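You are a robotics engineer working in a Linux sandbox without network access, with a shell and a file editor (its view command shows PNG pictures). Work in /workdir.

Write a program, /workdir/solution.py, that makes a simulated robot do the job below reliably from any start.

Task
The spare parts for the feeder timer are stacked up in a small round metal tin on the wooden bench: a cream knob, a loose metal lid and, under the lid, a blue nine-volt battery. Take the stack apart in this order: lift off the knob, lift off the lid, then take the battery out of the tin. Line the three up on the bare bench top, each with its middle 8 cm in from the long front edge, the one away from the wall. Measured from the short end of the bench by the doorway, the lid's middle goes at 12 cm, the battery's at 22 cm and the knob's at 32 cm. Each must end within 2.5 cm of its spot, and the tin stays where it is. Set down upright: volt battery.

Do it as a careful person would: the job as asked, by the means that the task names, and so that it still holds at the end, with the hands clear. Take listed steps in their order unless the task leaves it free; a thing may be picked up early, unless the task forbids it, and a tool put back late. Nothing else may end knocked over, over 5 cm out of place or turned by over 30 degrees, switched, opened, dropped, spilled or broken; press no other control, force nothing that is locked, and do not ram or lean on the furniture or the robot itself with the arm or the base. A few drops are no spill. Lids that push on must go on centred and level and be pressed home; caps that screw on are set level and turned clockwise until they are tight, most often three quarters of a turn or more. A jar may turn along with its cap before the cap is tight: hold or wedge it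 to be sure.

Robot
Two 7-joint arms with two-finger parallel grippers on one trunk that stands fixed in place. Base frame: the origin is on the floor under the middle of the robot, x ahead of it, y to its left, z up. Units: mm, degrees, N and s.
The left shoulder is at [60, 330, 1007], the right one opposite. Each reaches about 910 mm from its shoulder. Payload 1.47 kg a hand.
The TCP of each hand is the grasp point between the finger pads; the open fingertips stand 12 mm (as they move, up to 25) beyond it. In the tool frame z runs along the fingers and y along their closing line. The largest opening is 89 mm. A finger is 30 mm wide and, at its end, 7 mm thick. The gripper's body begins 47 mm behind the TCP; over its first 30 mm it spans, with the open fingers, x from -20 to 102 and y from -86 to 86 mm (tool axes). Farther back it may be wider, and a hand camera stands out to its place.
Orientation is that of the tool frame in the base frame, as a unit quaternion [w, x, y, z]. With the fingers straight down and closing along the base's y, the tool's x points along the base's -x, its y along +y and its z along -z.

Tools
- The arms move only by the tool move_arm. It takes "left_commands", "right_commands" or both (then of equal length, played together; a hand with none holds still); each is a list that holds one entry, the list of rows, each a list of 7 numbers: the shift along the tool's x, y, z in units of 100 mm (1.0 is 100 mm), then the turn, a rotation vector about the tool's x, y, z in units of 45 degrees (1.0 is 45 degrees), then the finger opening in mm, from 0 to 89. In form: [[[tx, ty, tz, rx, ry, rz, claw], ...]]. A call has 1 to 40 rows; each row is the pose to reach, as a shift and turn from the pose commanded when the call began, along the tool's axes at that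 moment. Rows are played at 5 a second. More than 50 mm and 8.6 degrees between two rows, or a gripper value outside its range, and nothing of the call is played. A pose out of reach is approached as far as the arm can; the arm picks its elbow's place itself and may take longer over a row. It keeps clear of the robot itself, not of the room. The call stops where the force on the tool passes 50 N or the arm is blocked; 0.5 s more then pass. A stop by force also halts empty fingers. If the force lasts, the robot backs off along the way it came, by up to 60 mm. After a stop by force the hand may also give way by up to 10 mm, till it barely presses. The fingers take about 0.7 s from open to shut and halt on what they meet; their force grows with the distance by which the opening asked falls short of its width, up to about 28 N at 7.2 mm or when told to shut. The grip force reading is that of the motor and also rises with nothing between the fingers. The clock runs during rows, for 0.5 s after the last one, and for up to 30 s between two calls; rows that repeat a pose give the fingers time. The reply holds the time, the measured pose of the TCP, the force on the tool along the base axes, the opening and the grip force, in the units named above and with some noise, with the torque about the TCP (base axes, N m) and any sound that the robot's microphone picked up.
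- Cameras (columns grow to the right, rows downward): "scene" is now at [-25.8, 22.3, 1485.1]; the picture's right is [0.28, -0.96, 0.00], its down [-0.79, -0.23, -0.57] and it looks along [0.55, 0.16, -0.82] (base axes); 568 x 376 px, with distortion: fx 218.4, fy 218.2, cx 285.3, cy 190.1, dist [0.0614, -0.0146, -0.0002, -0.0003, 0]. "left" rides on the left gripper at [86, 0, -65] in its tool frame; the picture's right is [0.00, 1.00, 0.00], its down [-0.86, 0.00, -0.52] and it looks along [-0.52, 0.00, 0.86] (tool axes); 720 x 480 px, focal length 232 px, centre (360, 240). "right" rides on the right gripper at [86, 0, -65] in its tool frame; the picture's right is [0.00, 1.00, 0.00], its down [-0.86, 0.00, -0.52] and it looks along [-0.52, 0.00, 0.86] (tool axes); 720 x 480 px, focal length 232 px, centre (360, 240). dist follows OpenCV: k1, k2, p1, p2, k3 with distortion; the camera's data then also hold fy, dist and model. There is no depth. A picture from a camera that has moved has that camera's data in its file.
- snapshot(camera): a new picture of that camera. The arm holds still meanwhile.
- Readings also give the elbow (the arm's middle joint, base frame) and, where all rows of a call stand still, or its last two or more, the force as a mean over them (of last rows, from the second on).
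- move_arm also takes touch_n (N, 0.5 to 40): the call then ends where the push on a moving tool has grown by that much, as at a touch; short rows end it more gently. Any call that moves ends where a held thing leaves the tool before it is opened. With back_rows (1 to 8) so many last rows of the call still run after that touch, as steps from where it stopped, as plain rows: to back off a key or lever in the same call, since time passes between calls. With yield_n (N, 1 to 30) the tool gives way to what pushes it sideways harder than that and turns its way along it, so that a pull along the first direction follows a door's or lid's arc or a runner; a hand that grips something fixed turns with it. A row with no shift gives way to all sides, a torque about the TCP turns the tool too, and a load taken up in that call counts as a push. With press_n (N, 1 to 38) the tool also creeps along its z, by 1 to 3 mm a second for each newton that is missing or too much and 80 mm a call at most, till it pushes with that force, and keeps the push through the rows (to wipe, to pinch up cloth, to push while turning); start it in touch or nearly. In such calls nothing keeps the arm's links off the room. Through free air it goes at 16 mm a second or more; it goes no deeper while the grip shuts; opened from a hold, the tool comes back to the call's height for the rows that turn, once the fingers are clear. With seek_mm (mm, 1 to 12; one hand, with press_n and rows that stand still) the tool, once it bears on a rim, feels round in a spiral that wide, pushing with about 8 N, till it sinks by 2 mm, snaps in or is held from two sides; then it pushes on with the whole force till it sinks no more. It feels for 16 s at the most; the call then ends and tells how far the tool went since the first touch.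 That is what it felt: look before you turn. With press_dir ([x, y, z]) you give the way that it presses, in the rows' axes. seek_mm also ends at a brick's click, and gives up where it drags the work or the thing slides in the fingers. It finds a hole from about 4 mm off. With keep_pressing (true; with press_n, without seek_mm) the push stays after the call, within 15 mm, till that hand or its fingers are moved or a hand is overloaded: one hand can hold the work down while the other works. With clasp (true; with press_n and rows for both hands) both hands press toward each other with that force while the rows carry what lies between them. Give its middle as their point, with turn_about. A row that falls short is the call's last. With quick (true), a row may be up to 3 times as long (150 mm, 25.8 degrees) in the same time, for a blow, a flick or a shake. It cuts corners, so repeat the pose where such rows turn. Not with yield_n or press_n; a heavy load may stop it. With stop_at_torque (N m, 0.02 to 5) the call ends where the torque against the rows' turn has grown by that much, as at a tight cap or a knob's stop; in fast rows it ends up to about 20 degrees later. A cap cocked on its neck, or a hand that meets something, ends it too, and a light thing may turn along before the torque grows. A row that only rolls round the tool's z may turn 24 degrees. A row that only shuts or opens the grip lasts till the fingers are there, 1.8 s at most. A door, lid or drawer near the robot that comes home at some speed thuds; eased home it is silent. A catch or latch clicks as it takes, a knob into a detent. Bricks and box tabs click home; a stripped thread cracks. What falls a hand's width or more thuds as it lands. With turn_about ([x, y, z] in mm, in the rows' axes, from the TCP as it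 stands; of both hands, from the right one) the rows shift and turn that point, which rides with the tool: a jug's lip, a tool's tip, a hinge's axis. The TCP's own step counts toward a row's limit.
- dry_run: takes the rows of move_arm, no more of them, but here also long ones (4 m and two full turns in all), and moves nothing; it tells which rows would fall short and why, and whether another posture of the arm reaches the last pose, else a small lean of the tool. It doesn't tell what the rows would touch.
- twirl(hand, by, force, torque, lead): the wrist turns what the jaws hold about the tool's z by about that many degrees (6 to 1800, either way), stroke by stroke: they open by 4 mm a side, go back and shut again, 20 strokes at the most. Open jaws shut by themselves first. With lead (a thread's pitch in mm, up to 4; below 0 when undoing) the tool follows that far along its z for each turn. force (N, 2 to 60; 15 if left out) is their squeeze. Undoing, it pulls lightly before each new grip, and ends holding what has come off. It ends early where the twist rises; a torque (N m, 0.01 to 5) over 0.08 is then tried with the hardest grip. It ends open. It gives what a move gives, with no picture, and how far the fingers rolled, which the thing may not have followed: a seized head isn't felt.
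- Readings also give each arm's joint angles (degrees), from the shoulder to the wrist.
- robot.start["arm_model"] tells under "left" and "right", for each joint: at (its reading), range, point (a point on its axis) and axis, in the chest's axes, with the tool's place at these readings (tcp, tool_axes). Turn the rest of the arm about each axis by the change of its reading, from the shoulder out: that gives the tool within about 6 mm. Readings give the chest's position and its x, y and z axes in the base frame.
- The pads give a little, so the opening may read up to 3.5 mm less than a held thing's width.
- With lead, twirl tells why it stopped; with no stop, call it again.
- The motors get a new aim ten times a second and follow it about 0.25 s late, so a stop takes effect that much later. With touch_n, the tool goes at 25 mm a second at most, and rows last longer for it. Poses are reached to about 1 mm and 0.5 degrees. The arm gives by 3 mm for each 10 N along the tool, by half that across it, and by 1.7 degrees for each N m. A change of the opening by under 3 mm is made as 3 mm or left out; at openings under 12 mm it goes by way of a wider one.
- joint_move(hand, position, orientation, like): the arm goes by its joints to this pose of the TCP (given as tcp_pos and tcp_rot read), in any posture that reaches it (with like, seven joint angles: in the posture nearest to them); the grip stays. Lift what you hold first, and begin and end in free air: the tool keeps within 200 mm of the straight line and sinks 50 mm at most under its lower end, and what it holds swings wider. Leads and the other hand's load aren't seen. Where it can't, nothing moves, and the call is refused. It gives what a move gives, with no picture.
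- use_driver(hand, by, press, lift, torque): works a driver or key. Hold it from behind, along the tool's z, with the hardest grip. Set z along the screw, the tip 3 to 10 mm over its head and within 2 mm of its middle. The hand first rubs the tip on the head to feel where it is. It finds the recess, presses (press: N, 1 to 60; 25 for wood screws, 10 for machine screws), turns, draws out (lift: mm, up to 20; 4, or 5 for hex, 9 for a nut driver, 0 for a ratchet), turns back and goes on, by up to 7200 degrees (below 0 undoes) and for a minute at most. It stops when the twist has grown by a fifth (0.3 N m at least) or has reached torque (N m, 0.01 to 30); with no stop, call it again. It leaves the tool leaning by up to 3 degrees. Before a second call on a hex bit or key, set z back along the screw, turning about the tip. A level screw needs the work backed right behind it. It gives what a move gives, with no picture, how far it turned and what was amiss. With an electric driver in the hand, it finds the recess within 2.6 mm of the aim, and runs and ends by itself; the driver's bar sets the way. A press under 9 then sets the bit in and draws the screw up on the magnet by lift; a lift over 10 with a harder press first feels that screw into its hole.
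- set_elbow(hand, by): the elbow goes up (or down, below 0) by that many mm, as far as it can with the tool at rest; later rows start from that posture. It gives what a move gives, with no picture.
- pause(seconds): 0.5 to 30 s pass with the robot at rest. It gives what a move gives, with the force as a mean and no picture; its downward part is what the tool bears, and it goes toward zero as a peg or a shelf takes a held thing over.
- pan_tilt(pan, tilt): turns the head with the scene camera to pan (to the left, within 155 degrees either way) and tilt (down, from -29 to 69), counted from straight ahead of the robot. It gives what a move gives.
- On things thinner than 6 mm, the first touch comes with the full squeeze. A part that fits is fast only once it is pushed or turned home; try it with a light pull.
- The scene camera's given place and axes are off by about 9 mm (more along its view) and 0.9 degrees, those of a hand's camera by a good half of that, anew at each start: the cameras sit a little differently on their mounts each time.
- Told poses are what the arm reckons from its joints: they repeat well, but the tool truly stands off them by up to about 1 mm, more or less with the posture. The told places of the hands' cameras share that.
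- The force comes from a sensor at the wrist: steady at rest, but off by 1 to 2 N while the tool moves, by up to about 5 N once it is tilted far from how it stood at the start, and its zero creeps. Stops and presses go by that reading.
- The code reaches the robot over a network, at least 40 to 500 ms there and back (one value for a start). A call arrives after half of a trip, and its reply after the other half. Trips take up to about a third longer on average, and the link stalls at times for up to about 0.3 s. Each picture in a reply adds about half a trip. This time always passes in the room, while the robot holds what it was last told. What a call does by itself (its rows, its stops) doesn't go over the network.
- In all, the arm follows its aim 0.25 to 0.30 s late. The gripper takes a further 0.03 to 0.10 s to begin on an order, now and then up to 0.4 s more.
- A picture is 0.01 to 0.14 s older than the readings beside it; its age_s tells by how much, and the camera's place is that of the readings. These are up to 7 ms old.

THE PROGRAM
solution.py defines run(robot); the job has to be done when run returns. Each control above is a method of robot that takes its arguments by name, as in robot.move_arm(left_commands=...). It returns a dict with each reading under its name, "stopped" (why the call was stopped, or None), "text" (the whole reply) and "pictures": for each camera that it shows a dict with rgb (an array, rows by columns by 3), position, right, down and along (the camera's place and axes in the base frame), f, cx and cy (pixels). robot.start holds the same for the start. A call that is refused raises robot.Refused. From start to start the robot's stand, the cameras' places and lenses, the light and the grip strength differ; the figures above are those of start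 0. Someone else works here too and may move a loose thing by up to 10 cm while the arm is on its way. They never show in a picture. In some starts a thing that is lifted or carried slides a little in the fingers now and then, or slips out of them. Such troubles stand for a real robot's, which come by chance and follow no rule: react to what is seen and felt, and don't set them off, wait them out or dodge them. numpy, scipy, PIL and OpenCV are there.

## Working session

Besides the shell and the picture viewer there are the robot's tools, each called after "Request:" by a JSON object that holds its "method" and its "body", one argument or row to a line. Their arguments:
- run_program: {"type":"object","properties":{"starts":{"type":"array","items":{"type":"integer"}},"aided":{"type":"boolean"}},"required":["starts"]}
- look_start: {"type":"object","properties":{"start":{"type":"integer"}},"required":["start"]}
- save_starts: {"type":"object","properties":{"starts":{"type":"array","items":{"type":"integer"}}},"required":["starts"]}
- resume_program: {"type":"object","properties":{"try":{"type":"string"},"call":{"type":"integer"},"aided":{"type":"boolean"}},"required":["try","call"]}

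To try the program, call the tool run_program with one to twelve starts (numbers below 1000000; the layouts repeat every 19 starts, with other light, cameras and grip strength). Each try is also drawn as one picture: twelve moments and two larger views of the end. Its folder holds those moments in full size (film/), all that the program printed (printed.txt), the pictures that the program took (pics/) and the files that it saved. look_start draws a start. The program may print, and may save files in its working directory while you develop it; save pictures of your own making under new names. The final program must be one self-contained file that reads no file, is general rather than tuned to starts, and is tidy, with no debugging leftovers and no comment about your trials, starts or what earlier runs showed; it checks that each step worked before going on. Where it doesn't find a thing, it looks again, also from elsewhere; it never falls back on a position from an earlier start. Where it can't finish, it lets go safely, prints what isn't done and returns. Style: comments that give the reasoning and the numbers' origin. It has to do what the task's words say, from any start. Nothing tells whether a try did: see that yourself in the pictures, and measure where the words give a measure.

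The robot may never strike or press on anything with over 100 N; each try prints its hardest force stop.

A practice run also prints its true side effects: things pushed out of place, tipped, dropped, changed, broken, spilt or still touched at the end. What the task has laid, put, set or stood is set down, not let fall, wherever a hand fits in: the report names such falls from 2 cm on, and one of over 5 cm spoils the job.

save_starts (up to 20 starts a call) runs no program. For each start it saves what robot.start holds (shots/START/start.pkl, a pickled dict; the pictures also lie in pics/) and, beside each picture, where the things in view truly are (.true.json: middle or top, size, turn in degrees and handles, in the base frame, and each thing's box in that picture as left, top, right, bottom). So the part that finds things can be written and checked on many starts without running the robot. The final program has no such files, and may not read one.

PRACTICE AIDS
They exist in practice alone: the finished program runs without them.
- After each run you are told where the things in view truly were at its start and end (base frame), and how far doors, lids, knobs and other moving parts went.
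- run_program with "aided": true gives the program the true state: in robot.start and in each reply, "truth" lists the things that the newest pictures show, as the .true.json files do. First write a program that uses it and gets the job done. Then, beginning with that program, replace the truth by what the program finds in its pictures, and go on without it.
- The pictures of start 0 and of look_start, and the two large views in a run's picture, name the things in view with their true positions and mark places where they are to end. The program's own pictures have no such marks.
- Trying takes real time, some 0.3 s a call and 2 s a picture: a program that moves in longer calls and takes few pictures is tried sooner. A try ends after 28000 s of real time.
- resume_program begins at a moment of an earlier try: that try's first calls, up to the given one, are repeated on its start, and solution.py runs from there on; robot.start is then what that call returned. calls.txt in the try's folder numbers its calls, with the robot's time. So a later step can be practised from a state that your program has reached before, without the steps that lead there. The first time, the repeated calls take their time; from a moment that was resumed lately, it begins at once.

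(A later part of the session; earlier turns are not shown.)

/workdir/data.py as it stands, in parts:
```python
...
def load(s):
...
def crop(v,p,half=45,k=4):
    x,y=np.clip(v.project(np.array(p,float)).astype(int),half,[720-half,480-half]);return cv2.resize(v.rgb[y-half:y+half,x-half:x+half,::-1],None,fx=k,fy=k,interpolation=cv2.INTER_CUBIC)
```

Request:
{"method": "run_program", "body": {
  "starts": [52,53,54,55,56,57,58,59,60,61,62,63]
}}

```text
start 52: the program ran to its end; ended at 187 s after 93 calls; force stops 0; side effects: none; picture: runs/021_start52/film.png
truly, at the start (base frame, mm): cream guitar knob middle [587.0, 21.0, 939.0], turned 45.0 degrees; archery bench top [1075.0, 339.0, 880.0], turned 45.0 degrees; split shot tin lid middle [587.0, 21.0, 925.0], turned 45.0 degrees; split shot tin middle [587.0, 21.0, 895.0], turned 45.0 degrees; grain scale tare button middle [464.0, -120.0, 902.0], slid to -0.0 (shut 0.0, open 3.0); grain scale power button middle [516.0, -68.0, 902.0], slid to -0.0 (shut 0.0, open 3.0); grain scale middle [523.0, -127.0, 889.0], turned -135.0 degrees; feeder run time dial middle [623.0, -192.0, 915.0], turned to 0.0 degrees (shut 0.0, open 180.0); feeder spinner plate middle [700.0, -219.0, 997.0], turned to 0.0 degrees (shut 0.0, open 360.0); game feeder timer test button middle [678.0, -141.0, 910.0], slid to -0.0 (shut 0.0, open 3.0); game feeder timer middle [700.0, -219.0, 930.0], turned -135.0 degrees; red memory card middle [678.0, 175.0, 881.0], turned -125.0 degrees; orange trail tape roll middle [735.0, -254.0, 1312.0], turned -134.0 degrees
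truly, at the end (base frame, mm): cream guitar knob middle [569.0, 170.0, 887.0], turned 44.0 degrees; split shot tin lid middle [427.0, 30.0, 886.0], turned 45.0 degrees; blue nine volt battery middle [497.0, 99.0, 902.0], turned 45.0 degrees; split shot tin middle [587.0, 21.0, 895.0], turned 45.0 degrees; grain scale power button middle [516.0, -68.0, 902.0], slid to -0.0 (shut 0.0, open 3.0); red memory card middle [678.0, 175.0, 881.0], turned -125.0 degrees; grain scale tare button middle [464.0, -120.0, 902.0], slid to -0.0 (shut 0.0, open 3.0); grain scale middle [523.0, -127.0, 889.0], turned -135.0 degrees; card viewer erase button middle [753.0, 88.0, 908.0], slid to -0.0 (shut 0.0, open 3.0); blue memory card middle [730.0, 213.0, 881.0], turned -145.0 degrees; game feeder timer test button middle [678.0, -141.0, 910.0], slid to -0.0 (shut 0.0, open 3.0); card viewer middle [806.0, 99.0, 898.0], turned -135.0 degrees; feeder run time dial middle [623.0, -192.0, 915.0], turned to 0.0 degrees (shut 0.0, open 180.0); feeder spinner plate middle [700.0, -219.0, 997.0], turned to 0.0 degrees (shut 0.0, open 360.0); game feeder timer middle [700.0, -219.0, 930.0], turned -135.0 degrees; box call paddle middle [846.0, 365.0, 919.0], turned to 0.0 degrees (shut 0.0, open 46.0)
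truly, parts that move: grain scale tare button slides from 0 (shut) to 3 (open) mm: -0 at the start, -0 to -0 on the way, -0 at the end; grain scale power button slides from 0 (shut) to 3 (open) mm: -0 at the start, -0 to -0 on the way, -0 at the end; feeder run time dial turns from 0 (shut) to 180 (open) degrees: 0 at the start, 0 to 0 on the way, 0 at the end; feeder spinner plate turns from 0 (shut) to 360 (open) degrees: 0 at the start, 0 to 0 on the way, 0 at the end; game feeder timer test button slides from 0 (shut) to 3 (open) mm: -0 at the start, -0 to -0 on the way, -0 at the end; card viewer erase button slides from 0 (shut) to 3 (open) mm: -0 at the start, -0 to -0 on the way, -0 at the end; card viewer next button slides from 0 (shut) to 3 (open) mm: -0 at the start, -0 to -0 on the way, -0 at the end; card viewer power button slides from 0 (shut) to 3 (open) mm: -0 at the start, -0 to -0 on the way, -0 at the end

start 53: the program ran to its end; ended at 175 s after 93 calls; force stops 0; side effects: none; picture: runs/021_start53/film.png
truly, at the start (base frame, mm): cream guitar knob middle [622.0, -14.0, 939.0], turned 45.0 degrees; archery bench top [1110.0, 304.0, 880.0], turned 45.0 degrees; split shot tin lid middle [622.0, -14.0, 925.0], turned 45.0 degrees; blue nine volt battery middle [622.0, -14.0, 906.0], turned 45.0 degrees; split shot tin middle [622.0, -14.0, 895.0], turned 45.0 degrees; grain scale tare button middle [499.0, -156.0, 902.0], slid to -0.0 (shut 0.0, open 3.0); grain scale power button middle [552.0, -103.0, 902.0], slid to -0.0 (shut 0.0, open 3.0); grain scale middle [559.0, -163.0, 889.0], turned -135.0 degrees; feeder run time dial middle [659.0, -228.0, 915.0], turned to 0.0 degrees (shut 0.0, open 180.0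); feeder spinner plate middle [735.0, -255.0, 997.0], turned to 0.0 degrees (shut 0.0, open 360.0); game feeder timer test button middle [713.0, -176.0, 910.0], slid to -0.0 (shut 0.0, open 3.0); game feeder timer middle [735.0, -255.0, 930.0], turned -135.0 degrees
truly, at the end (base frame, mm): cream guitar knob middle [601.0, 134.0, 887.0], turned 34.0 degrees; archery bench top [1110.0, 304.0, 880.0], turned 45.0 degrees; split shot tin lid middle [459.0, -8.0, 886.0], turned 46.0 degrees; blue nine volt battery middle [531.0, 65.0, 902.0], turned 45.0 degrees; split shot tin middle [622.0, -14.0, 895.0], turned 45.0 degrees; grain scale power button middle [552.0, -103.0, 902.0], slid to -0.0 (shut 0.0, open 3.0); red memory card middle [713.0, 139.0, 881.0], turned -125.0 degrees; grain scale tare button middle [499.0, -156.0, 902.0], slid to -0.0 (shut 0.0, open 3.0); grain scale middle [559.0, -163.0, 889.0], turned -135.0 degrees; card viewer erase button middle [788.0, 53.0, 908.0], slid to -0.0 (shut 0.0, open 3.0); blue memory card middle [766.0, 178.0, 881.0], turned -145.0 degrees; card viewer next button middle [820.0, 85.0, 908.0], slid to -0.0 (shut 0.0, open 3.0); game feeder timer test button middle [713.0, -176.0, 910.0], slid to -0.0 (shut 0.0, open 3.0); card viewer middle [841.0, 63.0, 898.0], turned -135.0 degrees; feeder run time dial middle [659.0, -228.0, 915.0], turned to 0.0 degrees (shut 0.0, open 180.0); card viewer power button middle [852.0, 116.0, 908.0], slid to -0.0 (shut 0.0, open 3.0)
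truly, parts that move: grain scale tare button slides from 0 (shut) to 3 (open) mm: -0 at the start, -0 to -0 on the way, -0 at the end; grain scale power button slides from 0 (shut) to 3 (open) mm: -0 at the start, -0 to -0 on the way, -0 at the end; feeder run time dial turns from 0 (shut) to 180 (open) degrees: 0 at the start, 0 to 0 on the way, 0 at the end; feeder spinner plate turns from 0 (shut) to 360 (open) degrees: 0 at the start, 0 to 0 on the way, 0 at the end; game feeder timer test button slides from 0 (shut) to 3 (open) mm: -0 at the start, -0 to -0 on the way, -0 at the end; card viewer erase button slides from 0 (shut) to 3 (open) mm: -0 at the start, -0 to -0 on the way, -0 at the end; card viewer next button slides from 0 (shut) to 3 (open) mm: -0 at the start, -0 to -0 on the way, -0 at the end; box call paddle turns from 0 (shut) to 46 (open) degrees: 0 at the start, 0 to 0 on the way, 0 at the end

start 54: the program ran to its end; ended at 180 s after 93 calls; force stops 0; side effects: none; picture: runs/021_start54/film.png
truly, at the start (base frame, mm): cream guitar knob middle [552.0, -14.0, 939.0], turned 45.0 degrees; archery bench top [1040.0, 304.0, 880.0], turned 45.0 degrees; split shot tin lid middle [552.0, -14.0, 925.0], turned 45.0 degrees; blue nine volt battery middle [552.0, -14.0, 906.0], turned 45.0 degrees; split shot tin middle [552.0, -14.0, 895.0], turned 45.0 degrees; grain scale tare button middle [428.0, -156.0, 902.0], slid to -0.0 (shut 0.0, open 3.0); grain scale power button middle [481.0, -103.0, 902.0], slid to -0.0 (shut 0.0, open 3.0); grain scale middle [488.0, -163.0, 889.0], turned -135.0 degrees; feeder run time dial middle [588.0, -228.0, 915.0], turned to 0.0 degrees (shut 0.0, open 180.0); feeder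 spinner plate middle [665.0, -255.0, 997.0], turned to 0.0 degrees (shut 0.0, open 360.0); game feeder timer test button middle [643.0, -176.0, 910.0], slid to -0.0 (shut 0.0, open 3.0); game feeder timer middle [665.0, -255.0, 930.0], turned -135.0 degrees; red memory card middle [642.0, 139.0, 881.0], turned -125.0 degrees
truly, at the end (base frame, mm): cream guitar knob middle [534.0, 134.0, 887.0], turned 44.0 degrees; split shot tin lid middle [392.0, -7.0, 886.0], turned 46.0 degrees; blue nine volt battery middle [463.0, 63.0, 902.0], turned 45.0 degrees; split shot tin middle [552.0, -14.0, 895.0], turned 45.0 degrees; grain scale power button middle [481.0, -103.0, 902.0], slid to -0.0 (shut 0.0, open 3.0); red memory card middle [642.0, 139.0, 881.0], turned -125.0 degrees; grain scale tare button middle [428.0, -156.0, 902.0], slid to -0.0 (shut 0.0, open 3.0); grain scale middle [488.0, -163.0, 889.0], turned -135.0 degrees; card viewer erase button middle [718.0, 53.0, 908.0], slid to -0.0 (shut 0.0, open 3.0); blue memory card middle [695.0, 178.0, 881.0], turned -145.0 degrees; card viewer next button middle [750.0, 85.0, 908.0], slid to -0.0 (shut 0.0, open 3.0); game feeder timer test button middle [643.0, -176.0, 910.0], slid to -0.0 (shut 0.0, open 3.0); card viewer middle [771.0, 63.0, 898.0], turned -135.0 degrees; feeder run time dial middle [588.0, -228.0, 915.0], turned to 0.0 degrees (shut 0.0, open 180.0); card viewer power button middle [781.0, 117.0, 908.0], slid to -0.0 (shut 0.0, open 3.0); feeder spinner plate middle [665.0, -255.0, 997.0], turned to 0.0 degrees (shut 0.0, open 360.0)
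truly, parts that move: grain scale tare button slides from 0 (shut) to 3 (open) mm: -0 at the start, -0 to -0 on the way, -0 at the end; grain scale power button slides from 0 (shut) to 3 (open) mm: -0 at the start, -0 to -0 on the way, -0 at the end; feeder run time dial turns from 0 (shut) to 180 (open) degrees: 0 at the start, 0 to 0 on the way, 0 at the end; feeder spinner plate turns from 0 (shut) to 360 (open) degrees: 0 at the start, 0 to 0 on the way, 0 at the end; game feeder timer test button slides from 0 (shut) to 3 (open) mm: -0 at the start, -0 to -0 on the way, -0 at the end; card viewer erase button slides from 0 (shut) to 3 (open) mm: -0 at the start, -0 to -0 on the way, -0 at the end; card viewer next button slides from 0 (shut) to 3 (open) mm: -0 at the start, -0 to -0 on the way, -0 at the end; box call paddle turns from 0 (shut) to 46 (open) degrees: 0 at the start, 0 to 0 on the way, 0 at the end

start 55: the program ran to its end; ended at 183 s after 93 calls; force stops 0; side effects: none; picture: runs/021_start55/film.png
truly, at the start (base frame, mm): cream guitar knob middle [587.0, 21.0, 939.0], turned 45.0 degrees; archery bench top [1075.0, 339.0, 880.0], turned 45.0 degrees; split shot tin lid middle [587.0, 21.0, 925.0], turned 45.0 degrees; blue nine volt battery middle [587.0, 21.0, 906.0], turned 45.0 degrees; split shot tin middle [587.0, 21.0, 895.0], turned 45.0 degrees; grain scale tare button middle [464.0, -120.0, 902.0], slid to -0.0 (shut 0.0, open 3.0); grain scale power button middle [516.0, -68.0, 902.0], slid to -0.0 (shut 0.0, open 3.0); grain scale middle [523.0, -127.0, 889.0], turned -135.0 degrees; feeder run time dial middle [623.0, -192.0, 915.0], turned to 0.0 degrees (shut 0.0, open 180.0); feeder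 spinner plate middle [700.0, -219.0, 997.0], turned to 0.0 degrees (shut 0.0, open 360.0); red memory card middle [678.0, 175.0, 881.0], turned -125.0 degrees; game feeder timer test button middle [678.0, -141.0, 910.0], slid to -0.0 (shut 0.0, open 3.0); game feeder timer middle [700.0, -219.0, 930.0], turned -135.0 degrees
truly, at the end (base frame, mm): cream guitar knob middle [568.0, 169.0, 887.0], turned 45.0 degrees; split shot tin lid middle [426.0, 27.0, 886.0], turned 46.0 degrees; blue nine volt battery middle [497.0, 99.0, 902.0], turned 45.0 degrees; split shot tin middle [587.0, 21.0, 895.0], turned 45.0 degrees; grain scale power button middle [516.0, -68.0, 902.0], slid to -0.0 (shut 0.0, open 3.0); red memory card middle [678.0, 175.0, 881.0], turned -125.0 degrees; grain scale tare button middle [464.0, -120.0, 902.0], slid to -0.0 (shut 0.0, open 3.0); grain scale middle [523.0, -127.0, 889.0], turned -135.0 degrees; card viewer erase button middle [753.0, 88.0, 908.0], slid to -0.0 (shut 0.0, open 3.0); blue memory card middle [730.0, 213.0, 881.0], turned -145.0 degrees; card viewer next button middle [785.0, 120.0, 908.0], slid to -0.0 (shut 0.0, open 3.0); game feeder timer test button middle [678.0, -141.0, 910.0], slid to -0.0 (shut 0.0, open 3.0); card viewer middle [806.0, 99.0, 898.0], turned -135.0 degrees; feeder run time dial middle [623.0, -192.0, 915.0], turned to 0.0 degrees (shut 0.0, open 180.0); feeder spinner plate middle [700.0, -219.0, 997.0], turned to 0.0 degrees (shut 0.0, open 360.0); game feeder timer middle [700.0, -219.0, 930.0], turned -135.0 degrees
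truly, parts that move: grain scale tare button slides from 0 (shut) to 3 (open) mm: -0 at the start, -0 to -0 on the way, -0 at the end; grain scale power button slides from 0 (shut) to 3 (open) mm: -0 at the start, -0 to -0 on the way, -0 at the end; feeder run time dial turns from 0 (shut) to 180 (open) degrees: 0 at the start, 0 to 0 on the way, 0 at the end; feeder spinner plate turns from 0 (shut) to 360 (open) degrees: 0 at the start, 0 to 0 on the way, 0 at the end; game feeder timer test button slides from 0 (shut) to 3 (open) mm: -0 at the start, -0 to -0 on the way, -0 at the end; card viewer erase button slides from 0 (shut) to 3 (open) mm: -0 at the start, -0 to -0 on the way, -0 at the end; card viewer next button slides from 0 (shut) to 3 (open) mm: -0 at the start, -0 to -0 on the way, -0 at the end; card viewer power button slides from 0 (shut) to 3 (open) mm: -0 at the start, -0 to -0 on the way, -0 at the end

start 56: the program ran to its end; ended at 248 s after 123 calls; force stops 0; side effects: none; picture: runs/021_start56/film.png
truly, at the start (base frame, mm): cream guitar knob middle [622.0, -14.0, 939.0], turned 45.0 degrees; archery bench top [1110.0, 304.0, 880.0], turned 45.0 degrees; split shot tin lid middle [622.0, -14.0, 925.0], turned 45.0 degrees; split shot tin middle [622.0, -14.0, 895.0], turned 45.0 degrees; grain scale tare button middle [499.0, -156.0, 902.0], slid to -0.0 (shut 0.0, open 3.0); grain scale power button middle [552.0, -103.0, 902.0], slid to -0.0 (shut 0.0, open 3.0); grain scale middle [559.0, -163.0, 889.0], turned -135.0 degrees; feeder run time dial middle [659.0, -228.0, 915.0], turned to 0.0 degrees (shut 0.0, open 180.0); feeder spinner plate middle [735.0, -255.0, 997.0], turned to 0.0 degrees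 (shut 0.0, open 360.0); game feeder timer test button middle [713.0, -176.0, 910.0], slid to -0.0 (shut 0.0, open 3.0); red memory card middle [713.0, 139.0, 881.0], turned -125.0 degrees; game feeder timer middle [735.0, -255.0, 930.0], turned -135.0 degrees
truly, at the end (base frame, mm): cream guitar knob middle [604.0, 133.0, 887.0], turned 45.0 degrees; split shot tin lid middle [462.0, -7.0, 886.0], turned 46.0 degrees; blue nine volt battery middle [534.0, 63.0, 902.0], turned 45.0 degrees; split shot tin middle [622.0, -14.0, 895.0], turned 45.0 degrees; grain scale power button middle [552.0, -103.0, 902.0], slid to -0.0 (shut 0.0, open 3.0); red memory card middle [713.0, 139.0, 881.0], turned -125.0 degrees; grain scale tare button middle [499.0, -156.0, 902.0], slid to -0.0 (shut 0.0, open 3.0); grain scale middle [559.0, -163.0, 889.0], turned -135.0 degrees; card viewer erase button middle [788.0, 53.0, 908.0], slid to -0.0 (shut 0.0, open 3.0); blue memory card middle [766.0, 178.0, 881.0], turned -145.0 degrees; card viewer next button middle [820.0, 85.0, 908.0], slid to -0.0 (shut 0.0, open 3.0); game feeder timer test button middle [713.0, -176.0, 910.0], slid to -0.0 (shut 0.0, open 3.0); card viewer middle [841.0, 63.0, 898.0], turned -135.0 degrees; feeder run time dial middle [659.0, -228.0, 915.0], turned to 0.0 degrees (shut 0.0, open 180.0); card viewer power button middle [852.0, 116.0, 908.0], slid to -0.0 (shut 0.0, open 3.0); feeder spinner plate middle [735.0, -255.0, 997.0], turned to 0.0 degrees (shut 0.0, open 360.0)
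truly, parts that move: grain scale tare button slides from 0 (shut) to 3 (open) mm: -0 at the start, -0 to -0 on the way, -0 at the end; grain scale power button slides from 0 (shut) to 3 (open) mm: -0 at the start, -0 to -0 on the way, -0 at the end; feeder run time dial turns from 0 (shut) to 180 (open) degrees: 0 at the start, 0 to 0 on the way, 0 at the end; feeder spinner plate turns from 0 (shut) to 360 (open) degrees: 0 at the start, 0 to 0 on the way, 0 at the end; game feeder timer test button slides from 0 (shut) to 3 (open) mm: -0 at the start, -0 to -0 on the way, -0 at the end; fan light switch turns from 0 (shut) to 50 (open) degrees: -0 at the start, -0 to -0 on the way, -0 at the end; fan wall switch turns from 0 (shut) to 50 (open) degrees: 50 at the start, 50 to 50 on the way, 50 at the end; card viewer erase button slides from 0 (shut) to 3 (open) mm: -0 at the start, -0 to -0 on the way, -0 at the end

start 57: the program ran to its end; ended at 193 s after 93 calls; force stops 0; side effects: none; picture: runs/021_start57/film.png
truly, at the start (base frame, mm): cream guitar knob middle [658.0, 21.0, 939.0], turned 45.0 degrees; archery bench top [1146.0, 339.0, 880.0], turned 45.0 degrees; split shot tin lid middle [658.0, 21.0, 925.0], turned 45.0 degrees; blue nine volt battery middle [658.0, 21.0, 906.0], turned 45.0 degrees; split shot tin middle [658.0, 21.0, 895.0], turned 45.0 degrees; grain scale tare button middle [535.0, -120.0, 902.0], slid to -0.0 (shut 0.0, open 3.0); grain scale power button middle [587.0, -68.0, 902.0], slid to -0.0 (shut 0.0, open 3.0); grain scale middle [594.0, -127.0, 889.0], turned -135.0 degrees; feeder run time dial middle [694.0, -192.0, 915.0], turned to 0.0 degrees (shut 0.0, open 180.0)
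truly, at the end (base frame, mm): cream guitar knob middle [639.0, 169.0, 887.0], turned 45.0 degrees; split shot tin lid middle [498.0, 27.0, 886.0], turned 46.0 degrees; blue nine volt battery middle [568.0, 99.0, 902.0], turned 45.0 degrees; split shot tin middle [658.0, 21.0, 895.0], turned 45.0 degrees; grain scale power button middle [587.0, -68.0, 902.0], slid to -0.0 (shut 0.0, open 3.0); red memory card middle [748.0, 175.0, 881.0], turned -125.0 degrees; grain scale tare button middle [535.0, -120.0, 902.0], slid to -0.0 (shut 0.0, open 3.0); grain scale middle [594.0, -127.0, 889.0], turned -135.0 degrees; blue memory card middle [801.0, 213.0, 881.0], turned -145.0 degrees; game feeder timer test button middle [749.0, -141.0, 910.0], slid to -0.0 (shut 0.0, open 3.0); card viewer middle [877.0, 99.0, 898.0], turned -135.0 degrees; feeder run time dial middle [694.0, -192.0, 915.0], turned to 0.0 degrees (shut 0.0, open 180.0); feeder spinner plate middle [771.0, -219.0, 997.0], turned to 0.0 degrees (shut 0.0, open 360.0); game feeder timer middle [771.0, -219.0, 930.0], turned -135.0 degrees; fan light switch middle [680.0, -570.0, 1195.0], turned to -0.0 degrees (shut 0.0, open 50.0); box call paddle middle [917.0, 365.0, 919.0], turned to 0.0 degrees (shut 0.0, open 46.0)
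truly, parts that move: grain scale tare button slides from 0 (shut) to 3 (open) mm: -0 at the start, -0 to -0 on the way, -0 at the end; grain scale power button slides from 0 (shut) to 3 (open) mm: -0 at the start, -0 to -0 on the way, -0 at the end; feeder run time dial turns from 0 (shut) to 180 (open) degrees: 0 at the start, 0 to 0 on the way, 0 at the end; fan light switch turns from 0 (shut) to 50 (open) degrees: -0 at the start, -0 to -0 on the way, -0 at the end; game feeder timer test button slides from 0 (shut) to 3 (open) mm: -0 at the start, -0 to -0 on the way, -0 at the end; card viewer erase button slides from 0 (shut) to 3 (open) mm: -0 at the start, -0 to -0 on the way, -0 at the end; card viewer next button slides from 0 (shut) to 3 (open) mm: -0 at the start, -0 to -0 on the way, -0 at the end; feeder spinner plate turns from 0 (shut) to 360 (open) degrees: 0 at the start, 0 to 0 on the way, 0 at the end

start 58: the program ran to its end; ended at 185 s after 93 calls; force stops 0; side effects: none; picture: runs/021_start58/film.png
truly, at the start (base frame, mm): cream guitar knob middle [552.0, -14.0, 939.0], turned 45.0 degrees; archery bench top [1040.0, 304.0, 880.0], turned 45.0 degrees; split shot tin lid middle [552.0, -14.0, 925.0], turned 45.0 degrees; split shot tin middle [552.0, -14.0, 895.0], turned 45.0 degrees; grain scale tare button middle [428.0, -156.0, 902.0], slid to -0.0 (shut 0.0, open 3.0); grain scale power button middle [481.0, -103.0, 902.0], slid to -0.0 (shut 0.0, open 3.0); grain scale middle [488.0, -163.0, 889.0], turned -135.0 degrees; feeder run time dial middle [588.0, -228.0, 915.0], turned to 0.0 degrees (shut 0.0, open 180.0); feeder spinner plate middle [665.0, -255.0, 997.0], turned to 0.0 degrees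 (shut 0.0, open 360.0); game feeder timer test button middle [643.0, -176.0, 910.0], slid to -0.0 (shut 0.0, open 3.0); red memory card middle [642.0, 139.0, 881.0], turned -125.0 degrees; game feeder timer middle [665.0, -255.0, 930.0], turned -135.0 degrees; blue memory card middle [695.0, 178.0, 881.0], turned -145.0 degrees; card viewer erase button middle [718.0, 53.0, 908.0], slid to -0.0 (shut 0.0, open 3.0)
truly, at the end (base frame, mm): cream guitar knob middle [533.0, 133.0, 887.0], turned 33.0 degrees; split shot tin lid middle [390.0, -9.0, 886.0], turned 49.0 degrees; blue nine volt battery middle [462.0, 63.0, 902.0], turned 45.0 degrees; split shot tin middle [552.0, -14.0, 895.0], turned 45.0 degrees; grain scale power button middle [481.0, -103.0, 902.0], slid to -0.0 (shut 0.0, open 3.0); red memory card middle [642.0, 139.0, 881.0], turned -125.0 degrees; grain scale tare button middle [428.0, -156.0, 902.0], slid to -0.0 (shut 0.0, open 3.0); grain scale middle [488.0, -163.0, 889.0], turned -135.0 degrees; card viewer erase button middle [718.0, 53.0, 908.0], slid to -0.0 (shut 0.0, open 3.0); blue memory card middle [695.0, 178.0, 881.0], turned -145.0 degrees; card viewer next button middle [750.0, 85.0, 908.0], slid to -0.0 (shut 0.0, open 3.0); game feeder timer test button middle [643.0, -176.0, 910.0], slid to -0.0 (shut 0.0, open 3.0); card viewer middle [771.0, 63.0, 898.0], turned -135.0 degrees; feeder run time dial middle [588.0, -228.0, 915.0], turned to 0.0 degrees (shut 0.0, open 180.0); card viewer power button middle [781.0, 117.0, 908.0], slid to -0.0 (shut 0.0, open 3.0); fan light switch middle [574.0, -605.0, 1195.0], turned to -0.0 degrees (shut 0.0, open 50.0)
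truly, parts that move: grain scale tare button slides from 0 (shut) to 3 (open) mm: -0 at the start, -0 to -0 on the way, -0 at the end; grain scale power button slides from 0 (shut) to 3 (open) mm: -0 at the start, -0 to -0 on the way, -0 at the end; feeder run time dial turns from 0 (shut) to 180 (open) degrees: 0 at the start, 0 to 0 on the way, 0 at the end; feeder spinner plate turns from 0 (shut) to 360 (open) degrees: 0 at the start, 0 to 0 on the way, 0 at the end; game feeder timer test button slides from 0 (shut) to 3 (open) mm: -0 at the start, -0 to -0 on the way, -0 at the end; card viewer erase button slides from 0 (shut) to 3 (open) mm: -0 at the start, -0 to -0 on the way, -0 at the end; fan light switch turns from 0 (shut) to 50 (open) degrees: -0 at the start, -0 to -0 on the way, -0 at the end; card viewer next button slides from 0 (shut) to 3 (open) mm: -0 at the start, -0 to -0 on the way, -0 at the end

start 59: the program ran to its end; ended at 197 s after 93 calls; force stops 0; side effects: none; picture: runs/021_start59/film.png
truly, at the start (base frame, mm): cream guitar knob middle [587.0, 21.0, 939.0], turned 45.0 degrees; archery bench top [1075.0, 339.0, 880.0], turned 45.0 degrees; split shot tin lid middle [587.0, 21.0, 925.0], turned 45.0 degrees; blue nine volt battery middle [587.0, 21.0, 906.0], turned 45.0 degrees; split shot tin middle [587.0, 21.0, 895.0], turned 45.0 degrees; grain scale tare button middle [464.0, -120.0, 902.0], slid to -0.0 (shut 0.0, open 3.0); grain scale power button middle [516.0, -68.0, 902.0], slid to -0.0 (shut 0.0, open 3.0); grain scale middle [523.0, -127.0, 889.0], turned -135.0 degrees; feeder run time dial middle [623.0, -192.0, 915.0], turned to 0.0 degrees (shut 0.0, open 180.0); feeder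 spinner plate middle [700.0, -219.0, 997.0], turned to 0.0 degrees (shut 0.0, open 360.0); game feeder timer test button middle [678.0, -141.0, 910.0], slid to -0.0 (shut 0.0, open 3.0); game feeder timer middle [700.0, -219.0, 930.0], turned -135.0 degrees; orange trail tape roll middle [735.0, -254.0, 1312.0], turned -134.0 degrees
truly, at the end (base frame, mm): cream guitar knob middle [569.0, 168.0, 887.0], turned 45.0 degrees; split shot tin lid middle [426.0, 28.0, 886.0], turned 45.0 degrees; blue nine volt battery middle [498.0, 99.0, 902.0], turned 45.0 degrees; split shot tin middle [587.0, 21.0, 895.0], turned 45.0 degrees; grain scale power button middle [516.0, -68.0, 902.0], slid to -0.0 (shut 0.0, open 3.0); red memory card middle [678.0, 175.0, 881.0], turned -125.0 degrees; grain scale tare button middle [464.0, -120.0, 902.0], slid to -0.0 (shut 0.0, open 3.0); grain scale middle [523.0, -127.0, 889.0], turned -135.0 degrees; card viewer erase button middle [753.0, 88.0, 908.0], slid to -0.0 (shut 0.0, open 3.0); blue memory card middle [730.0, 213.0, 881.0], turned -145.0 degrees; card viewer next button middle [785.0, 120.0, 908.0], slid to -0.0 (shut 0.0, open 3.0); game feeder timer test button middle [678.0, -141.0, 910.0], slid to -0.0 (shut 0.0, open 3.0); card viewer middle [806.0, 99.0, 898.0], turned -135.0 degrees; feeder run time dial middle [623.0, -192.0, 915.0], turned to 0.0 degrees (shut 0.0, open 180.0); card viewer power button middle [817.0, 152.0, 908.0], slid to -0.0 (shut 0.0, open 3.0); feeder spinner plate middle [700.0, -219.0, 997.0], turned to 0.0 degrees (shut 0.0, open 360.0)
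truly, parts that move: grain scale tare button slides from 0 (shut) to 3 (open) mm: -0 at the start, -0 to -0 on the way, -0 at the end; grain scale power button slides from 0 (shut) to 3 (open) mm: -0 at the start, -0 to -0 on the way, -0 at the end; feeder run time dial turns from 0 (shut) to 180 (open) degrees: 0 at the start, 0 to 0 on the way, 0 at the end; feeder spinner plate turns from 0 (shut) to 360 (open) degrees: 0 at the start, 0 to 0 on the way, 0 at the end; game feeder timer test button slides from 0 (shut) to 3 (open) mm: -0 at the start, -0 to -0 on the way, -0 at the end; card viewer erase button slides from 0 (shut) to 3 (open) mm: -0 at the start, -0 to -0 on the way, -0 at the end; card viewer next button slides from 0 (shut) to 3 (open) mm: -0 at the start, -0 to -0 on the way, -0 at the end; box call paddle turns from 0 (shut) to 46 (open) degrees: 0 at the start, 0 to 0 on the way, 0 at the end

start 60: the program ran to its end; ended at 175 s after 93 calls; force stops 0; side effects: none; picture: runs/021_start60/film.png
truly, at the start (base frame, mm): cream guitar knob middle [622.0, -14.0, 939.0], turned 45.0 degrees; split shot tin lid middle [622.0, -14.0, 925.0], turned 45.0 degrees; split shot tin middle [622.0, -14.0, 895.0], turned 45.0 degrees; grain scale tare button middle [499.0, -156.0, 902.0], slid to -0.0 (shut 0.0, open 3.0); grain scale power button middle [552.0, -103.0, 902.0], slid to -0.0 (shut 0.0, open 3.0); grain scale middle [559.0, -163.0, 889.0], turned -135.0 degrees; feeder run time dial middle [659.0, -228.0, 915.0], turned to 0.0 degrees (shut 0.0, open 180.0); feeder spinner plate middle [735.0, -255.0, 997.0], turned to 0.0 degrees (shut 0.0, open 360.0); game feeder timer test button middle [713.0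, -176.0, 910.0], slid to -0.0 (shut 0.0, open 3.0); game feeder timer middle [735.0, -255.0, 930.0], turned -135.0 degrees; red memory card middle [713.0, 139.0, 881.0], turned -125.0 degrees
truly, at the end (base frame, mm): cream guitar knob middle [604.0, 134.0, 887.0], turned 45.0 degrees; split shot tin lid middle [461.0, -6.0, 886.0], turned 45.0 degrees; blue nine volt battery middle [532.0, 63.0, 902.0], turned 45.0 degrees; split shot tin middle [622.0, -14.0, 895.0], turned 45.0 degrees; grain scale power button middle [552.0, -103.0, 902.0], slid to -0.0 (shut 0.0, open 3.0); red memory card middle [713.0, 139.0, 881.0], turned -125.0 degrees; grain scale tare button middle [499.0, -156.0, 902.0], slid to -0.0 (shut 0.0, open 3.0); grain scale middle [559.0, -163.0, 889.0], turned -135.0 degrees; card viewer erase button middle [788.0, 53.0, 908.0], slid to -0.0 (shut 0.0, open 3.0); blue memory card middle [766.0, 178.0, 881.0], turned -145.0 degrees; game feeder timer test button middle [713.0, -176.0, 910.0], slid to -0.0 (shut 0.0, open 3.0); card viewer middle [841.0, 63.0, 898.0], turned -135.0 degrees; feeder run time dial middle [659.0, -228.0, 915.0], turned to 0.0 degrees (shut 0.0, open 180.0); feeder spinner plate middle [735.0, -255.0, 997.0], turned to 0.0 degrees (shut 0.0, open 360.0); game feeder timer middle [735.0, -255.0, 930.0], turned -135.0 degrees; box call paddle middle [882.0, 330.0, 919.0], turned to 0.0 degrees (shut 0.0, open 46.0)
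truly, parts that move: grain scale tare button slides from 0 (shut) to 3 (open) mm: -0 at the start, -0 to -0 on the way, -0 at the end; grain scale power button slides from 0 (shut) to 3 (open) mm: -0 at the start, -0 to -0 on the way, -0 at the end; feeder run time dial turns from 0 (shut) to 180 (open) degrees: 0 at the start, 0 to 0 on the way, 0 at the end; feeder spinner plate turns from 0 (shut) to 360 (open) degrees: 0 at the start, 0 to 0 on the way, 0 at the end; game feeder timer test button slides from 0 (shut) to 3 (open) mm: -0 at the start, -0 to -0 on the way, -0 at the end; card viewer erase button slides from 0 (shut) to 3 (open) mm: -0 at the start, -0 to -0 on the way, -0 at the end; card viewer next button slides from 0 (shut) to 3 (open) mm: -0 at the start, -0 to -0 on the way, -0 at the end; card viewer power button slides from 0 (shut) to 3 (open) mm: -0 at the start, -0 to -0 on the way, -0 at the end

start 61: the program ran to its end; ended at 190 s after 93 calls; force stops 0; side effects: none; picture: runs/021_start61/film.png
truly, at the start (base frame, mm): cream guitar knob middle [658.0, 21.0, 939.0], turned 45.0 degrees; archery bench top [1146.0, 339.0, 880.0], turned 45.0 degrees; split shot tin lid middle [658.0, 21.0, 925.0], turned 45.0 degrees; blue nine volt battery middle [658.0, 21.0, 906.0], turned 45.0 degrees; split shot tin middle [658.0, 21.0, 895.0], turned 45.0 degrees; grain scale tare button middle [535.0, -120.0, 902.0], slid to -0.0 (shut 0.0, open 3.0); grain scale power button middle [587.0, -68.0, 902.0], slid to -0.0 (shut 0.0, open 3.0); grain scale middle [594.0, -127.0, 889.0], turned -135.0 degrees; feeder run time dial middle [694.0, -192.0, 915.0], turned to 0.0 degrees (shut 0.0, open 180.0);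 feeder spinner plate middle [771.0, -219.0, 997.0], turned to 0.0 degrees (shut 0.0, open 360.0); game feeder timer test button middle [749.0, -141.0, 910.0], slid to -0.0 (shut 0.0, open 3.0)
truly, at the end (base frame, mm): cream guitar knob middle [639.0, 170.0, 887.0], turned 45.0 degrees; split shot tin lid middle [498.0, 28.0, 886.0], turned 45.0 degrees; blue nine volt battery middle [569.0, 99.0, 902.0], turned 45.0 degrees; split shot tin middle [658.0, 21.0, 895.0], turned 45.0 degrees; grain scale power button middle [587.0, -68.0, 902.0], slid to -0.0 (shut 0.0, open 3.0); red memory card middle [748.0, 175.0, 881.0], turned -125.0 degrees; grain scale tare button middle [535.0, -120.0, 902.0], slid to -0.0 (shut 0.0, open 3.0); grain scale middle [594.0, -127.0, 889.0], turned -135.0 degrees; card viewer erase button middle [824.0, 88.0, 908.0], slid to -0.0 (shut 0.0, open 3.0); blue memory card middle [801.0, 213.0, 881.0], turned -145.0 degrees; game feeder timer test button middle [749.0, -141.0, 910.0], slid to -0.0 (shut 0.0, open 3.0); card viewer middle [877.0, 99.0, 898.0], turned -135.0 degrees; feeder run time dial middle [694.0, -192.0, 915.0], turned to 0.0 degrees (shut 0.0, open 180.0); feeder spinner plate middle [771.0, -219.0, 997.0], turned to 0.0 degrees (shut 0.0, open 360.0); game feeder timer middle [771.0, -219.0, 930.0], turned -135.0 degrees; box call paddle middle [917.0, 365.0, 919.0], turned to 0.0 degrees (shut 0.0, open 46.0)
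truly, parts that move: grain scale tare button slides from 0 (shut) to 3 (open) mm: -0 at the start, -0 to -0 on the way, -0 at the end; grain scale power button slides from 0 (shut) to 3 (open) mm: -0 at the start, -0 to -0 on the way, -0 at the end; feeder run time dial turns from 0 (shut) to 180 (open) degrees: 0 at the start, 0 to 0 on the way, 0 at the end; feeder spinner plate turns from 0 (shut) to 360 (open) degrees: 0 at the start, 0 to 0 on the way, 0 at the end; game feeder timer test button slides from 0 (shut) to 3 (open) mm: -0 at the start, -0 to -0 on the way, -0 at the end; card viewer erase button slides from 0 (shut) to 3 (open) mm: -0 at the start, -0 to -0 on the way, -0 at the end; card viewer next button slides from 0 (shut) to 3 (open) mm: -0 at the start, -0 to -0 on the way, -0 at the end; card viewer power button slides from 0 (shut) to 3 (open) mm: -0 at the start, -0 to -0 on the way, -0 at the end

start 62: the program ran to its end; ended at 179 s after 93 calls; force stops 0; side effects: none; picture: runs/021_start62/film.png
truly, at the start (base frame, mm): cream guitar knob middle [552.0, -14.0, 939.0], turned 45.0 degrees; archery bench top [1040.0, 304.0, 880.0], turned 45.0 degrees; split shot tin lid middle [552.0, -14.0, 925.0], turned 45.0 degrees; split shot tin middle [552.0, -14.0, 895.0], turned 45.0 degrees; grain scale tare button middle [428.0, -156.0, 902.0], slid to -0.0 (shut 0.0, open 3.0); grain scale power button middle [481.0, -103.0, 902.0], slid to -0.0 (shut 0.0, open 3.0); grain scale middle [488.0, -163.0, 889.0], turned -135.0 degrees; feeder run time dial middle [588.0, -228.0, 915.0], turned to 0.0 degrees (shut 0.0, open 180.0); feeder spinner plate middle [665.0, -255.0, 997.0], turned to 0.0 degrees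 (shut 0.0, open 360.0); game feeder timer test button middle [643.0, -176.0, 910.0], slid to -0.0 (shut 0.0, open 3.0); red memory card middle [642.0, 139.0, 881.0], turned -125.0 degrees; game feeder timer middle [665.0, -255.0, 930.0], turned -135.0 degrees; blue memory card middle [695.0, 178.0, 881.0], turned -145.0 degrees
truly, at the end (base frame, mm): cream guitar knob middle [533.0, 135.0, 887.0], turned 45.0 degrees; split shot tin lid middle [391.0, -6.0, 886.0], turned 45.0 degrees; blue nine volt battery middle [463.0, 64.0, 902.0], turned 45.0 degrees; split shot tin middle [552.0, -14.0, 895.0], turned 45.0 degrees; grain scale power button middle [481.0, -103.0, 902.0], slid to -0.0 (shut 0.0, open 3.0); red memory card middle [642.0, 139.0, 881.0], turned -125.0 degrees; grain scale tare button middle [428.0, -156.0, 902.0], slid to -0.0 (shut 0.0, open 3.0); grain scale middle [488.0, -163.0, 889.0], turned -135.0 degrees; card viewer erase button middle [718.0, 53.0, 908.0], slid to -0.0 (shut 0.0, open 3.0); blue memory card middle [695.0, 178.0, 881.0], turned -145.0 degrees; card viewer next button middle [750.0, 85.0, 908.0], slid to -0.0 (shut 0.0, open 3.0); game feeder timer test button middle [643.0, -176.0, 910.0], slid to -0.0 (shut 0.0, open 3.0); card viewer middle [771.0, 63.0, 898.0], turned -135.0 degrees; feeder run time dial middle [588.0, -228.0, 915.0], turned to 0.0 degrees (shut 0.0, open 180.0); card viewer power button middle [781.0, 117.0, 908.0], slid to -0.0 (shut 0.0, open 3.0); fan light switch middle [574.0, -605.0, 1195.0], turned to -0.0 degrees (shut 0.0, open 50.0)
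truly, parts that move: grain scale tare button slides from 0 (shut) to 3 (open) mm: -0 at the start, -0 to -0 on the way, -0 at the end; grain scale power button slides from 0 (shut) to 3 (open) mm: -0 at the start, -0 to -0 on the way, -0 at the end; feeder run time dial turns from 0 (shut) to 180 (open) degrees: 0 at the start, 0 to 0 on the way, 0 at the end; feeder spinner plate turns from 0 (shut) to 360 (open) degrees: 0 at the start, 0 to 0 on the way, 0 at the end; game feeder timer test button slides from 0 (shut) to 3 (open) mm: -0 at the start, -0 to -0 on the way, -0 at the end; fan light switch turns from 0 (shut) to 50 (open) degrees: -0 at the start, -0 to -0 on the way, -0 at the end; card viewer erase button slides from 0 (shut) to 3 (open) mm: -0 at the start, -0 to -0 on the way, -0 at the end; card viewer next button slides from 0 (shut) to 3 (open) mm: -0 at the start, -0 to -0 on the way, -0 at the end

start 63: the program ran to its end; ended at 177 s after 93 calls; force stops 0; side effects: none; picture: runs/021_start63/film.png
truly, at the start (base frame, mm): cream guitar knob middle [587.0, 21.0, 939.0], turned 45.0 degrees; archery bench top [1075.0, 339.0, 880.0], turned 45.0 degrees; split shot tin lid middle [587.0, 21.0, 925.0], turned 45.0 degrees; split shot tin middle [587.0, 21.0, 895.0], turned 45.0 degrees; grain scale tare button middle [464.0, -120.0, 902.0], slid to -0.0 (shut 0.0, open 3.0); grain scale power button middle [516.0, -68.0, 902.0], slid to -0.0 (shut 0.0, open 3.0); grain scale middle [523.0, -127.0, 889.0], turned -135.0 degrees; feeder run time dial middle [623.0, -192.0, 915.0], turned to 0.0 degrees (shut 0.0, open 180.0); feeder spinner plate middle [700.0, -219.0, 997.0], turned to 0.0 degrees (shut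 0.0, open 360.0); game feeder timer test button middle [678.0, -141.0, 910.0], slid to -0.0 (shut 0.0, open 3.0); game feeder timer middle [700.0, -219.0, 930.0], turned -135.0 degrees
truly, at the end (base frame, mm): cream guitar knob middle [568.0, 169.0, 887.0], turned 44.0 degrees; split shot tin lid middle [426.0, 28.0, 886.0], turned 46.0 degrees; blue nine volt battery middle [497.0, 98.0, 902.0], turned 45.0 degrees; split shot tin middle [587.0, 21.0, 895.0], turned 45.0 degrees; grain scale power button middle [516.0, -68.0, 902.0], slid to -0.0 (shut 0.0, open 3.0); red memory card middle [678.0, 175.0, 881.0], turned -125.0 degrees; grain scale tare button middle [464.0, -120.0, 902.0], slid to -0.0 (shut 0.0, open 3.0); grain scale middle [523.0, -127.0, 889.0], turned -135.0 degrees; card viewer erase button middle [753.0, 88.0, 908.0], slid to -0.0 (shut 0.0, open 3.0); blue memory card middle [730.0, 213.0, 881.0], turned -145.0 degrees; card viewer next button middle [785.0, 120.0, 908.0], slid to -0.0 (shut 0.0, open 3.0); game feeder timer test button middle [678.0, -141.0, 910.0], slid to -0.0 (shut 0.0, open 3.0); card viewer middle [806.0, 99.0, 898.0], turned -135.0 degrees; feeder run time dial middle [623.0, -192.0, 915.0], turned to 0.0 degrees (shut 0.0, open 180.0); card viewer power button middle [817.0, 152.0, 908.0], slid to -0.0 (shut 0.0, open 3.0); feeder spinner plate middle [700.0, -219.0, 997.0], turned to 0.0 degrees (shut 0.0, open 360.0)
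truly, parts that move: grain scale tare button slides from 0 (shut) to 3 (open) mm: -0 at the start, -0 to -0 on the way, -0 at the end; grain scale power button slides from 0 (shut) to 3 (open) mm: -0 at the start, -0 to -0 on the way, -0 at the end; feeder run time dial turns from 0 (shut) to 180 (open) degrees: 0 at the start, 0 to 0 on the way, 0 at the end; feeder spinner plate turns from 0 (shut) to 360 (open) degrees: 0 at the start, 0 to 0 on the way, 0 at the end; game feeder timer test button slides from 0 (shut) to 3 (open) mm: -0 at the start, -0 to -0 on the way, -0 at the end; card viewer erase button slides from 0 (shut) to 3 (open) mm: -0 at the start, -0 to -0 on the way, -0 at the end; card viewer next button slides from 0 (shut) to 3 (open) mm: -0 at the start, -0 to -0 on the way, -0 at the end; card viewer power button slides from 0 (shut) to 3 (open) mm: -0 at the start, -0 to -0 on the way, -0 at the end
```

```bash
cd /workdir; ls runs/021_start56 runs/021_start56/pics | head -70 | tr '\n' ' '; echo; sed -n '70,125p' runs/021_start56/calls.txt | cut -c1-170; echo; grep -ci 'left the tool' runs/021_*/calls.txt; cat runs/021_*/printed.txt
python - <<'EOF'
import numpy as np
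G={(658,21):[(636,170),(495,28),(566,99)],(552,-14):[(530,134),(389,-7),(460,64)],(587,21):[(566,170),(424,28),(495,99)],(622,-14):[(601,134),(460,-7),(530,64)]}
R={52:((587,21),(569,170),(427,30),(497,99)),53:((622,-14),(601,134),(459,-8),(531,65)),54:((552,-14),(534,134),(392,-7),(463,63)),55:((587,21),(568,169),(426,27),(497,99)),56:((622,-14),(604,133),(462,-7),(534,63)),57:((658,21),(639,169),(498,27),(568,99)),58:((552,-14),(533,133),(390,-9),(462,63)),59:((587,21),(569,168),(426,28),(498,99)),60:((622,-14),(604,134),(461,-6),(532,63)),61:((658,21),(639,170),(498,28),(569,99)),62:((552,-14),(533,135),(391,-6),(463,64)),63:((587,21),(568,169),(426,28),(497,98))}
for s,r in R.items(): print(s,np.linalg.norm(np.array(r[1:])-G[r[0]],axis=1).round(1))
EOF
```

```text
runs/021_start56: calls.txt film film.png pics printed.txt solution.py  runs/021_start56/pics: 000_left.json 000_left.png 000_right.json 000_right.png 000_scene.json 000_scene.png 003_left.json 003_left.png 006_left.json 006_left.png 008_left.json 008_left.png 011_left.json 011_left.png 013_left.json 013_left.png 023_left.json 023_left.png 025_left.json 025_left.png 028_left.json 028_left.png 033_left.json 033_left.png 052_left.json 052_left.png 054_left.json 054_left.png 057_left.json 057_left.png 060_left.json 060_left.png 062_left.json 062_left.png 065_left.json 065_left.png 069_left.json 069_left.png 083_left.json 083_left.png 086_left.json 086_left.png 088_left.json 088_left.png 091_left.json 091_left.png 093_left.json 093_left.png 096_left.json 096_left.png 100_left.json 100_left.png 108_left.json 108_left.png 111_left.json 111_left.png 113_left.json 113_left.png 118_left.json 118_left.png 126_left.json 
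70 150.2 s move_arm
71 150.5 s snapshot
72 154.4 s move_arm
73 154.7 s snapshot
74 158.7 s move_arm
75 158.9 s snapshot
76 162.7 s dry_run
77 163.0 s dry_run
78 165.4 s move_arm
79 165.7 s snapshot
80 168.5 s move_arm
81 170.1 s move_arm
82 171.8 s move_arm
83 173.4 s move_arm
84 174.4 s move_arm
85 177.1 s move_arm
86 177.3 s snapshot
87 181.3 s move_arm
88 181.5 s snapshot
89 185.5 s move_arm
90 185.8 s snapshot
91 190.1 s dry_run
92 190.5 s dry_run
93 192.5 s move_arm
94 192.8 s snapshot
95 195.2 s move_arm
96 196.8 s move_arm
97 198.6 s move_arm
98 200.4 s move_arm
99 201.4 s move_arm
100 203.2 s move_arm
101 203.5 s snapshot
102 207.4 s move_arm
103 207.7 s snapshot
104 211.8 s move_arm
105 212.1 s snapshot
106 215.8 s dry_run
107 216.1 s dry_run
108 218.4 s move_arm
109 218.6 s snapshot
110 221.1 s move_arm
111 222.7 s move_arm
112 224.5 s move_arm
113 228.9 s move_arm
114 231.8 s move_arm
115 233.0 s move_arm
116 234.6 s move_arm
117 236.0 s move_arm
118 238.4 s move_arm
119 238.7 s snapshot
120 242.9 s move_arm
121 243.1 s snapshot
122 247.1 s move_arm
123 247.4 s snapshot

runs/021_start52/calls.txt:0
runs/021_start53/calls.txt:0
runs/021_start54/calls.txt:0
runs/021_start55/calls.txt:0
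runs/021_start56/calls.txt:0
runs/021_start57/calls.txt:0
runs/021_start58/calls.txt:0
runs/021_start59/calls.txt:0
runs/021_start60/calls.txt:0
runs/021_start61/calls.txt:0
runs/021_start62/calls.txt:0
runs/021_start63/calls.txt:0
52 [3.  3.6 2. ]
53 [0.  1.4 1.4]
54 [4.  3.  3.2]
55 [2.2 2.2 2. ]
56 [3.2 2.  4.1]
57 [3.2 3.2 2. ]
58 [3.2 2.2 2.2]
59 [3.6 2.  3. ]
60 [3.  1.4 2.2]
61 [3. 3. 3.]
62 [3.2 2.2 3. ]
63 [2.2 2.  2.2]
```

View /workdir/runs/021_start56/film.png

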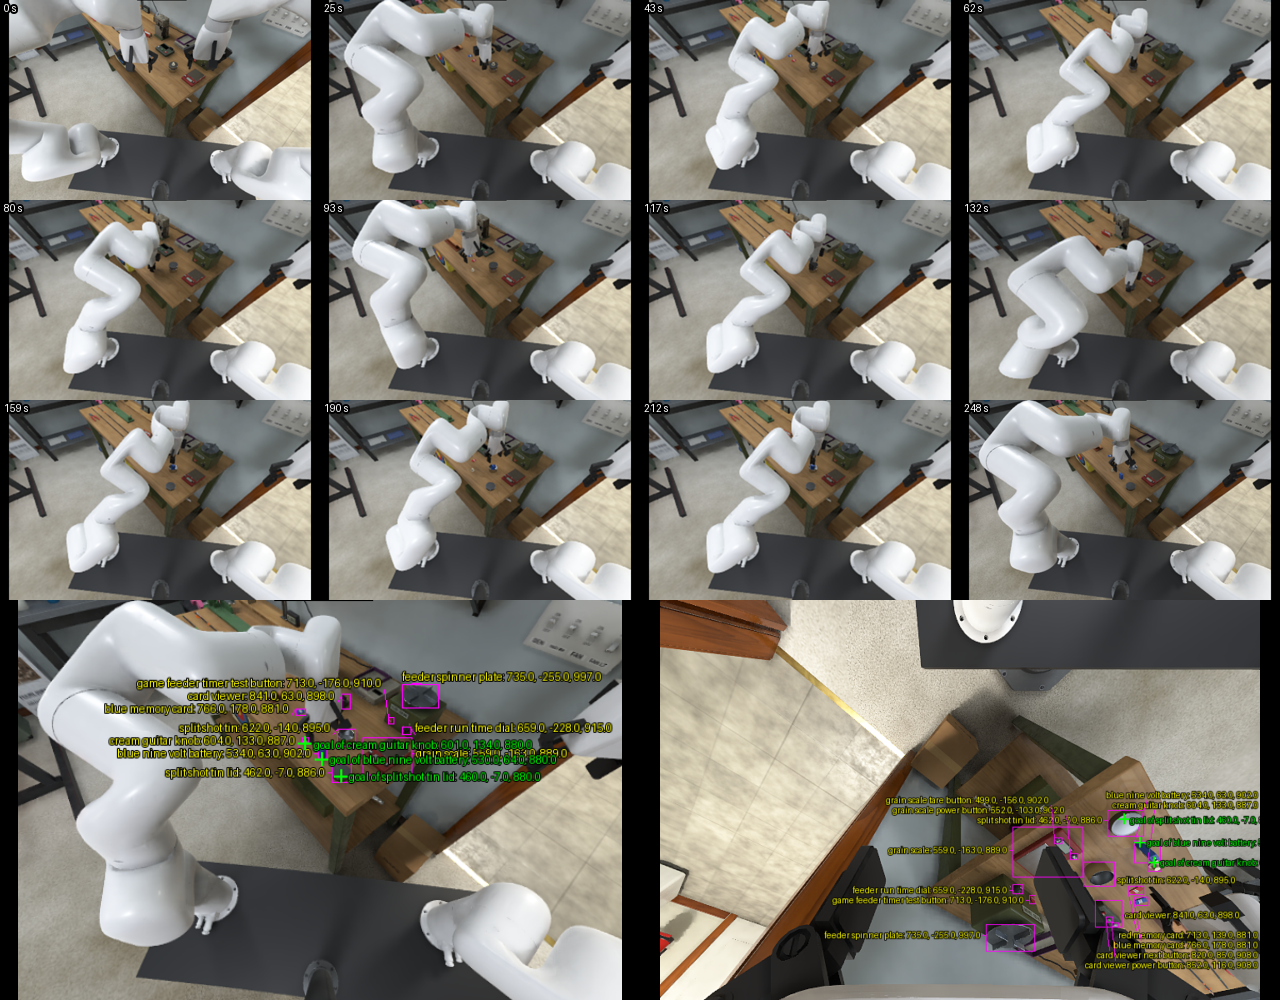

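```bash
cd /workdir && ls runs/021_start56/pics/*left.png | xargs -n1 basename | tr '\n' ' ' | cut -c200-; python - <<'EOF'
import glob,json,numpy as np
from PIL import Image,ImageDraw
fs=sorted(glob.glob('runs/021_start56/pics/*_left.png'))[-15:]
W=Image.new('RGB',(5*260,3*260))
for k,f in enumerate(fs):
    j=json.load(open(f[:-3]+'json')); 
    c=j if 'position' in j else j.get('camera',j)
    try:
        p=np.array([622,-14,905])-np.array(c['position']); x,y,z=[p@np.array(c[a]) for a in('right','down','along')]
        u,v=360+232*x/z,240+232*y/z
    except Exception as e: u,v=360,240; print(j.keys())
    im=Image.open(f).crop((int(u-75),int(v-75),int(u+75),int(v+75))).resize((260,260),Image.LANCZOS)
    ImageDraw.Draw(im).text((3,3),f[-12:-9],fill='yellow'); W.paste(im,(k%5*260,k//5*260))
W.save('v/s56.png')
EOF
```

```text
left.png 069_left.png 083_left.png 086_left.png 088_left.png 091_left.png 093_left.png 096_left.png 100_left.png 108_left.png 111_left.png 113_left.png 118_left.png 126_left.png 128_left.png 131_left.png 135_left.png 147_left.png 149_left.png 151_left.png 
```

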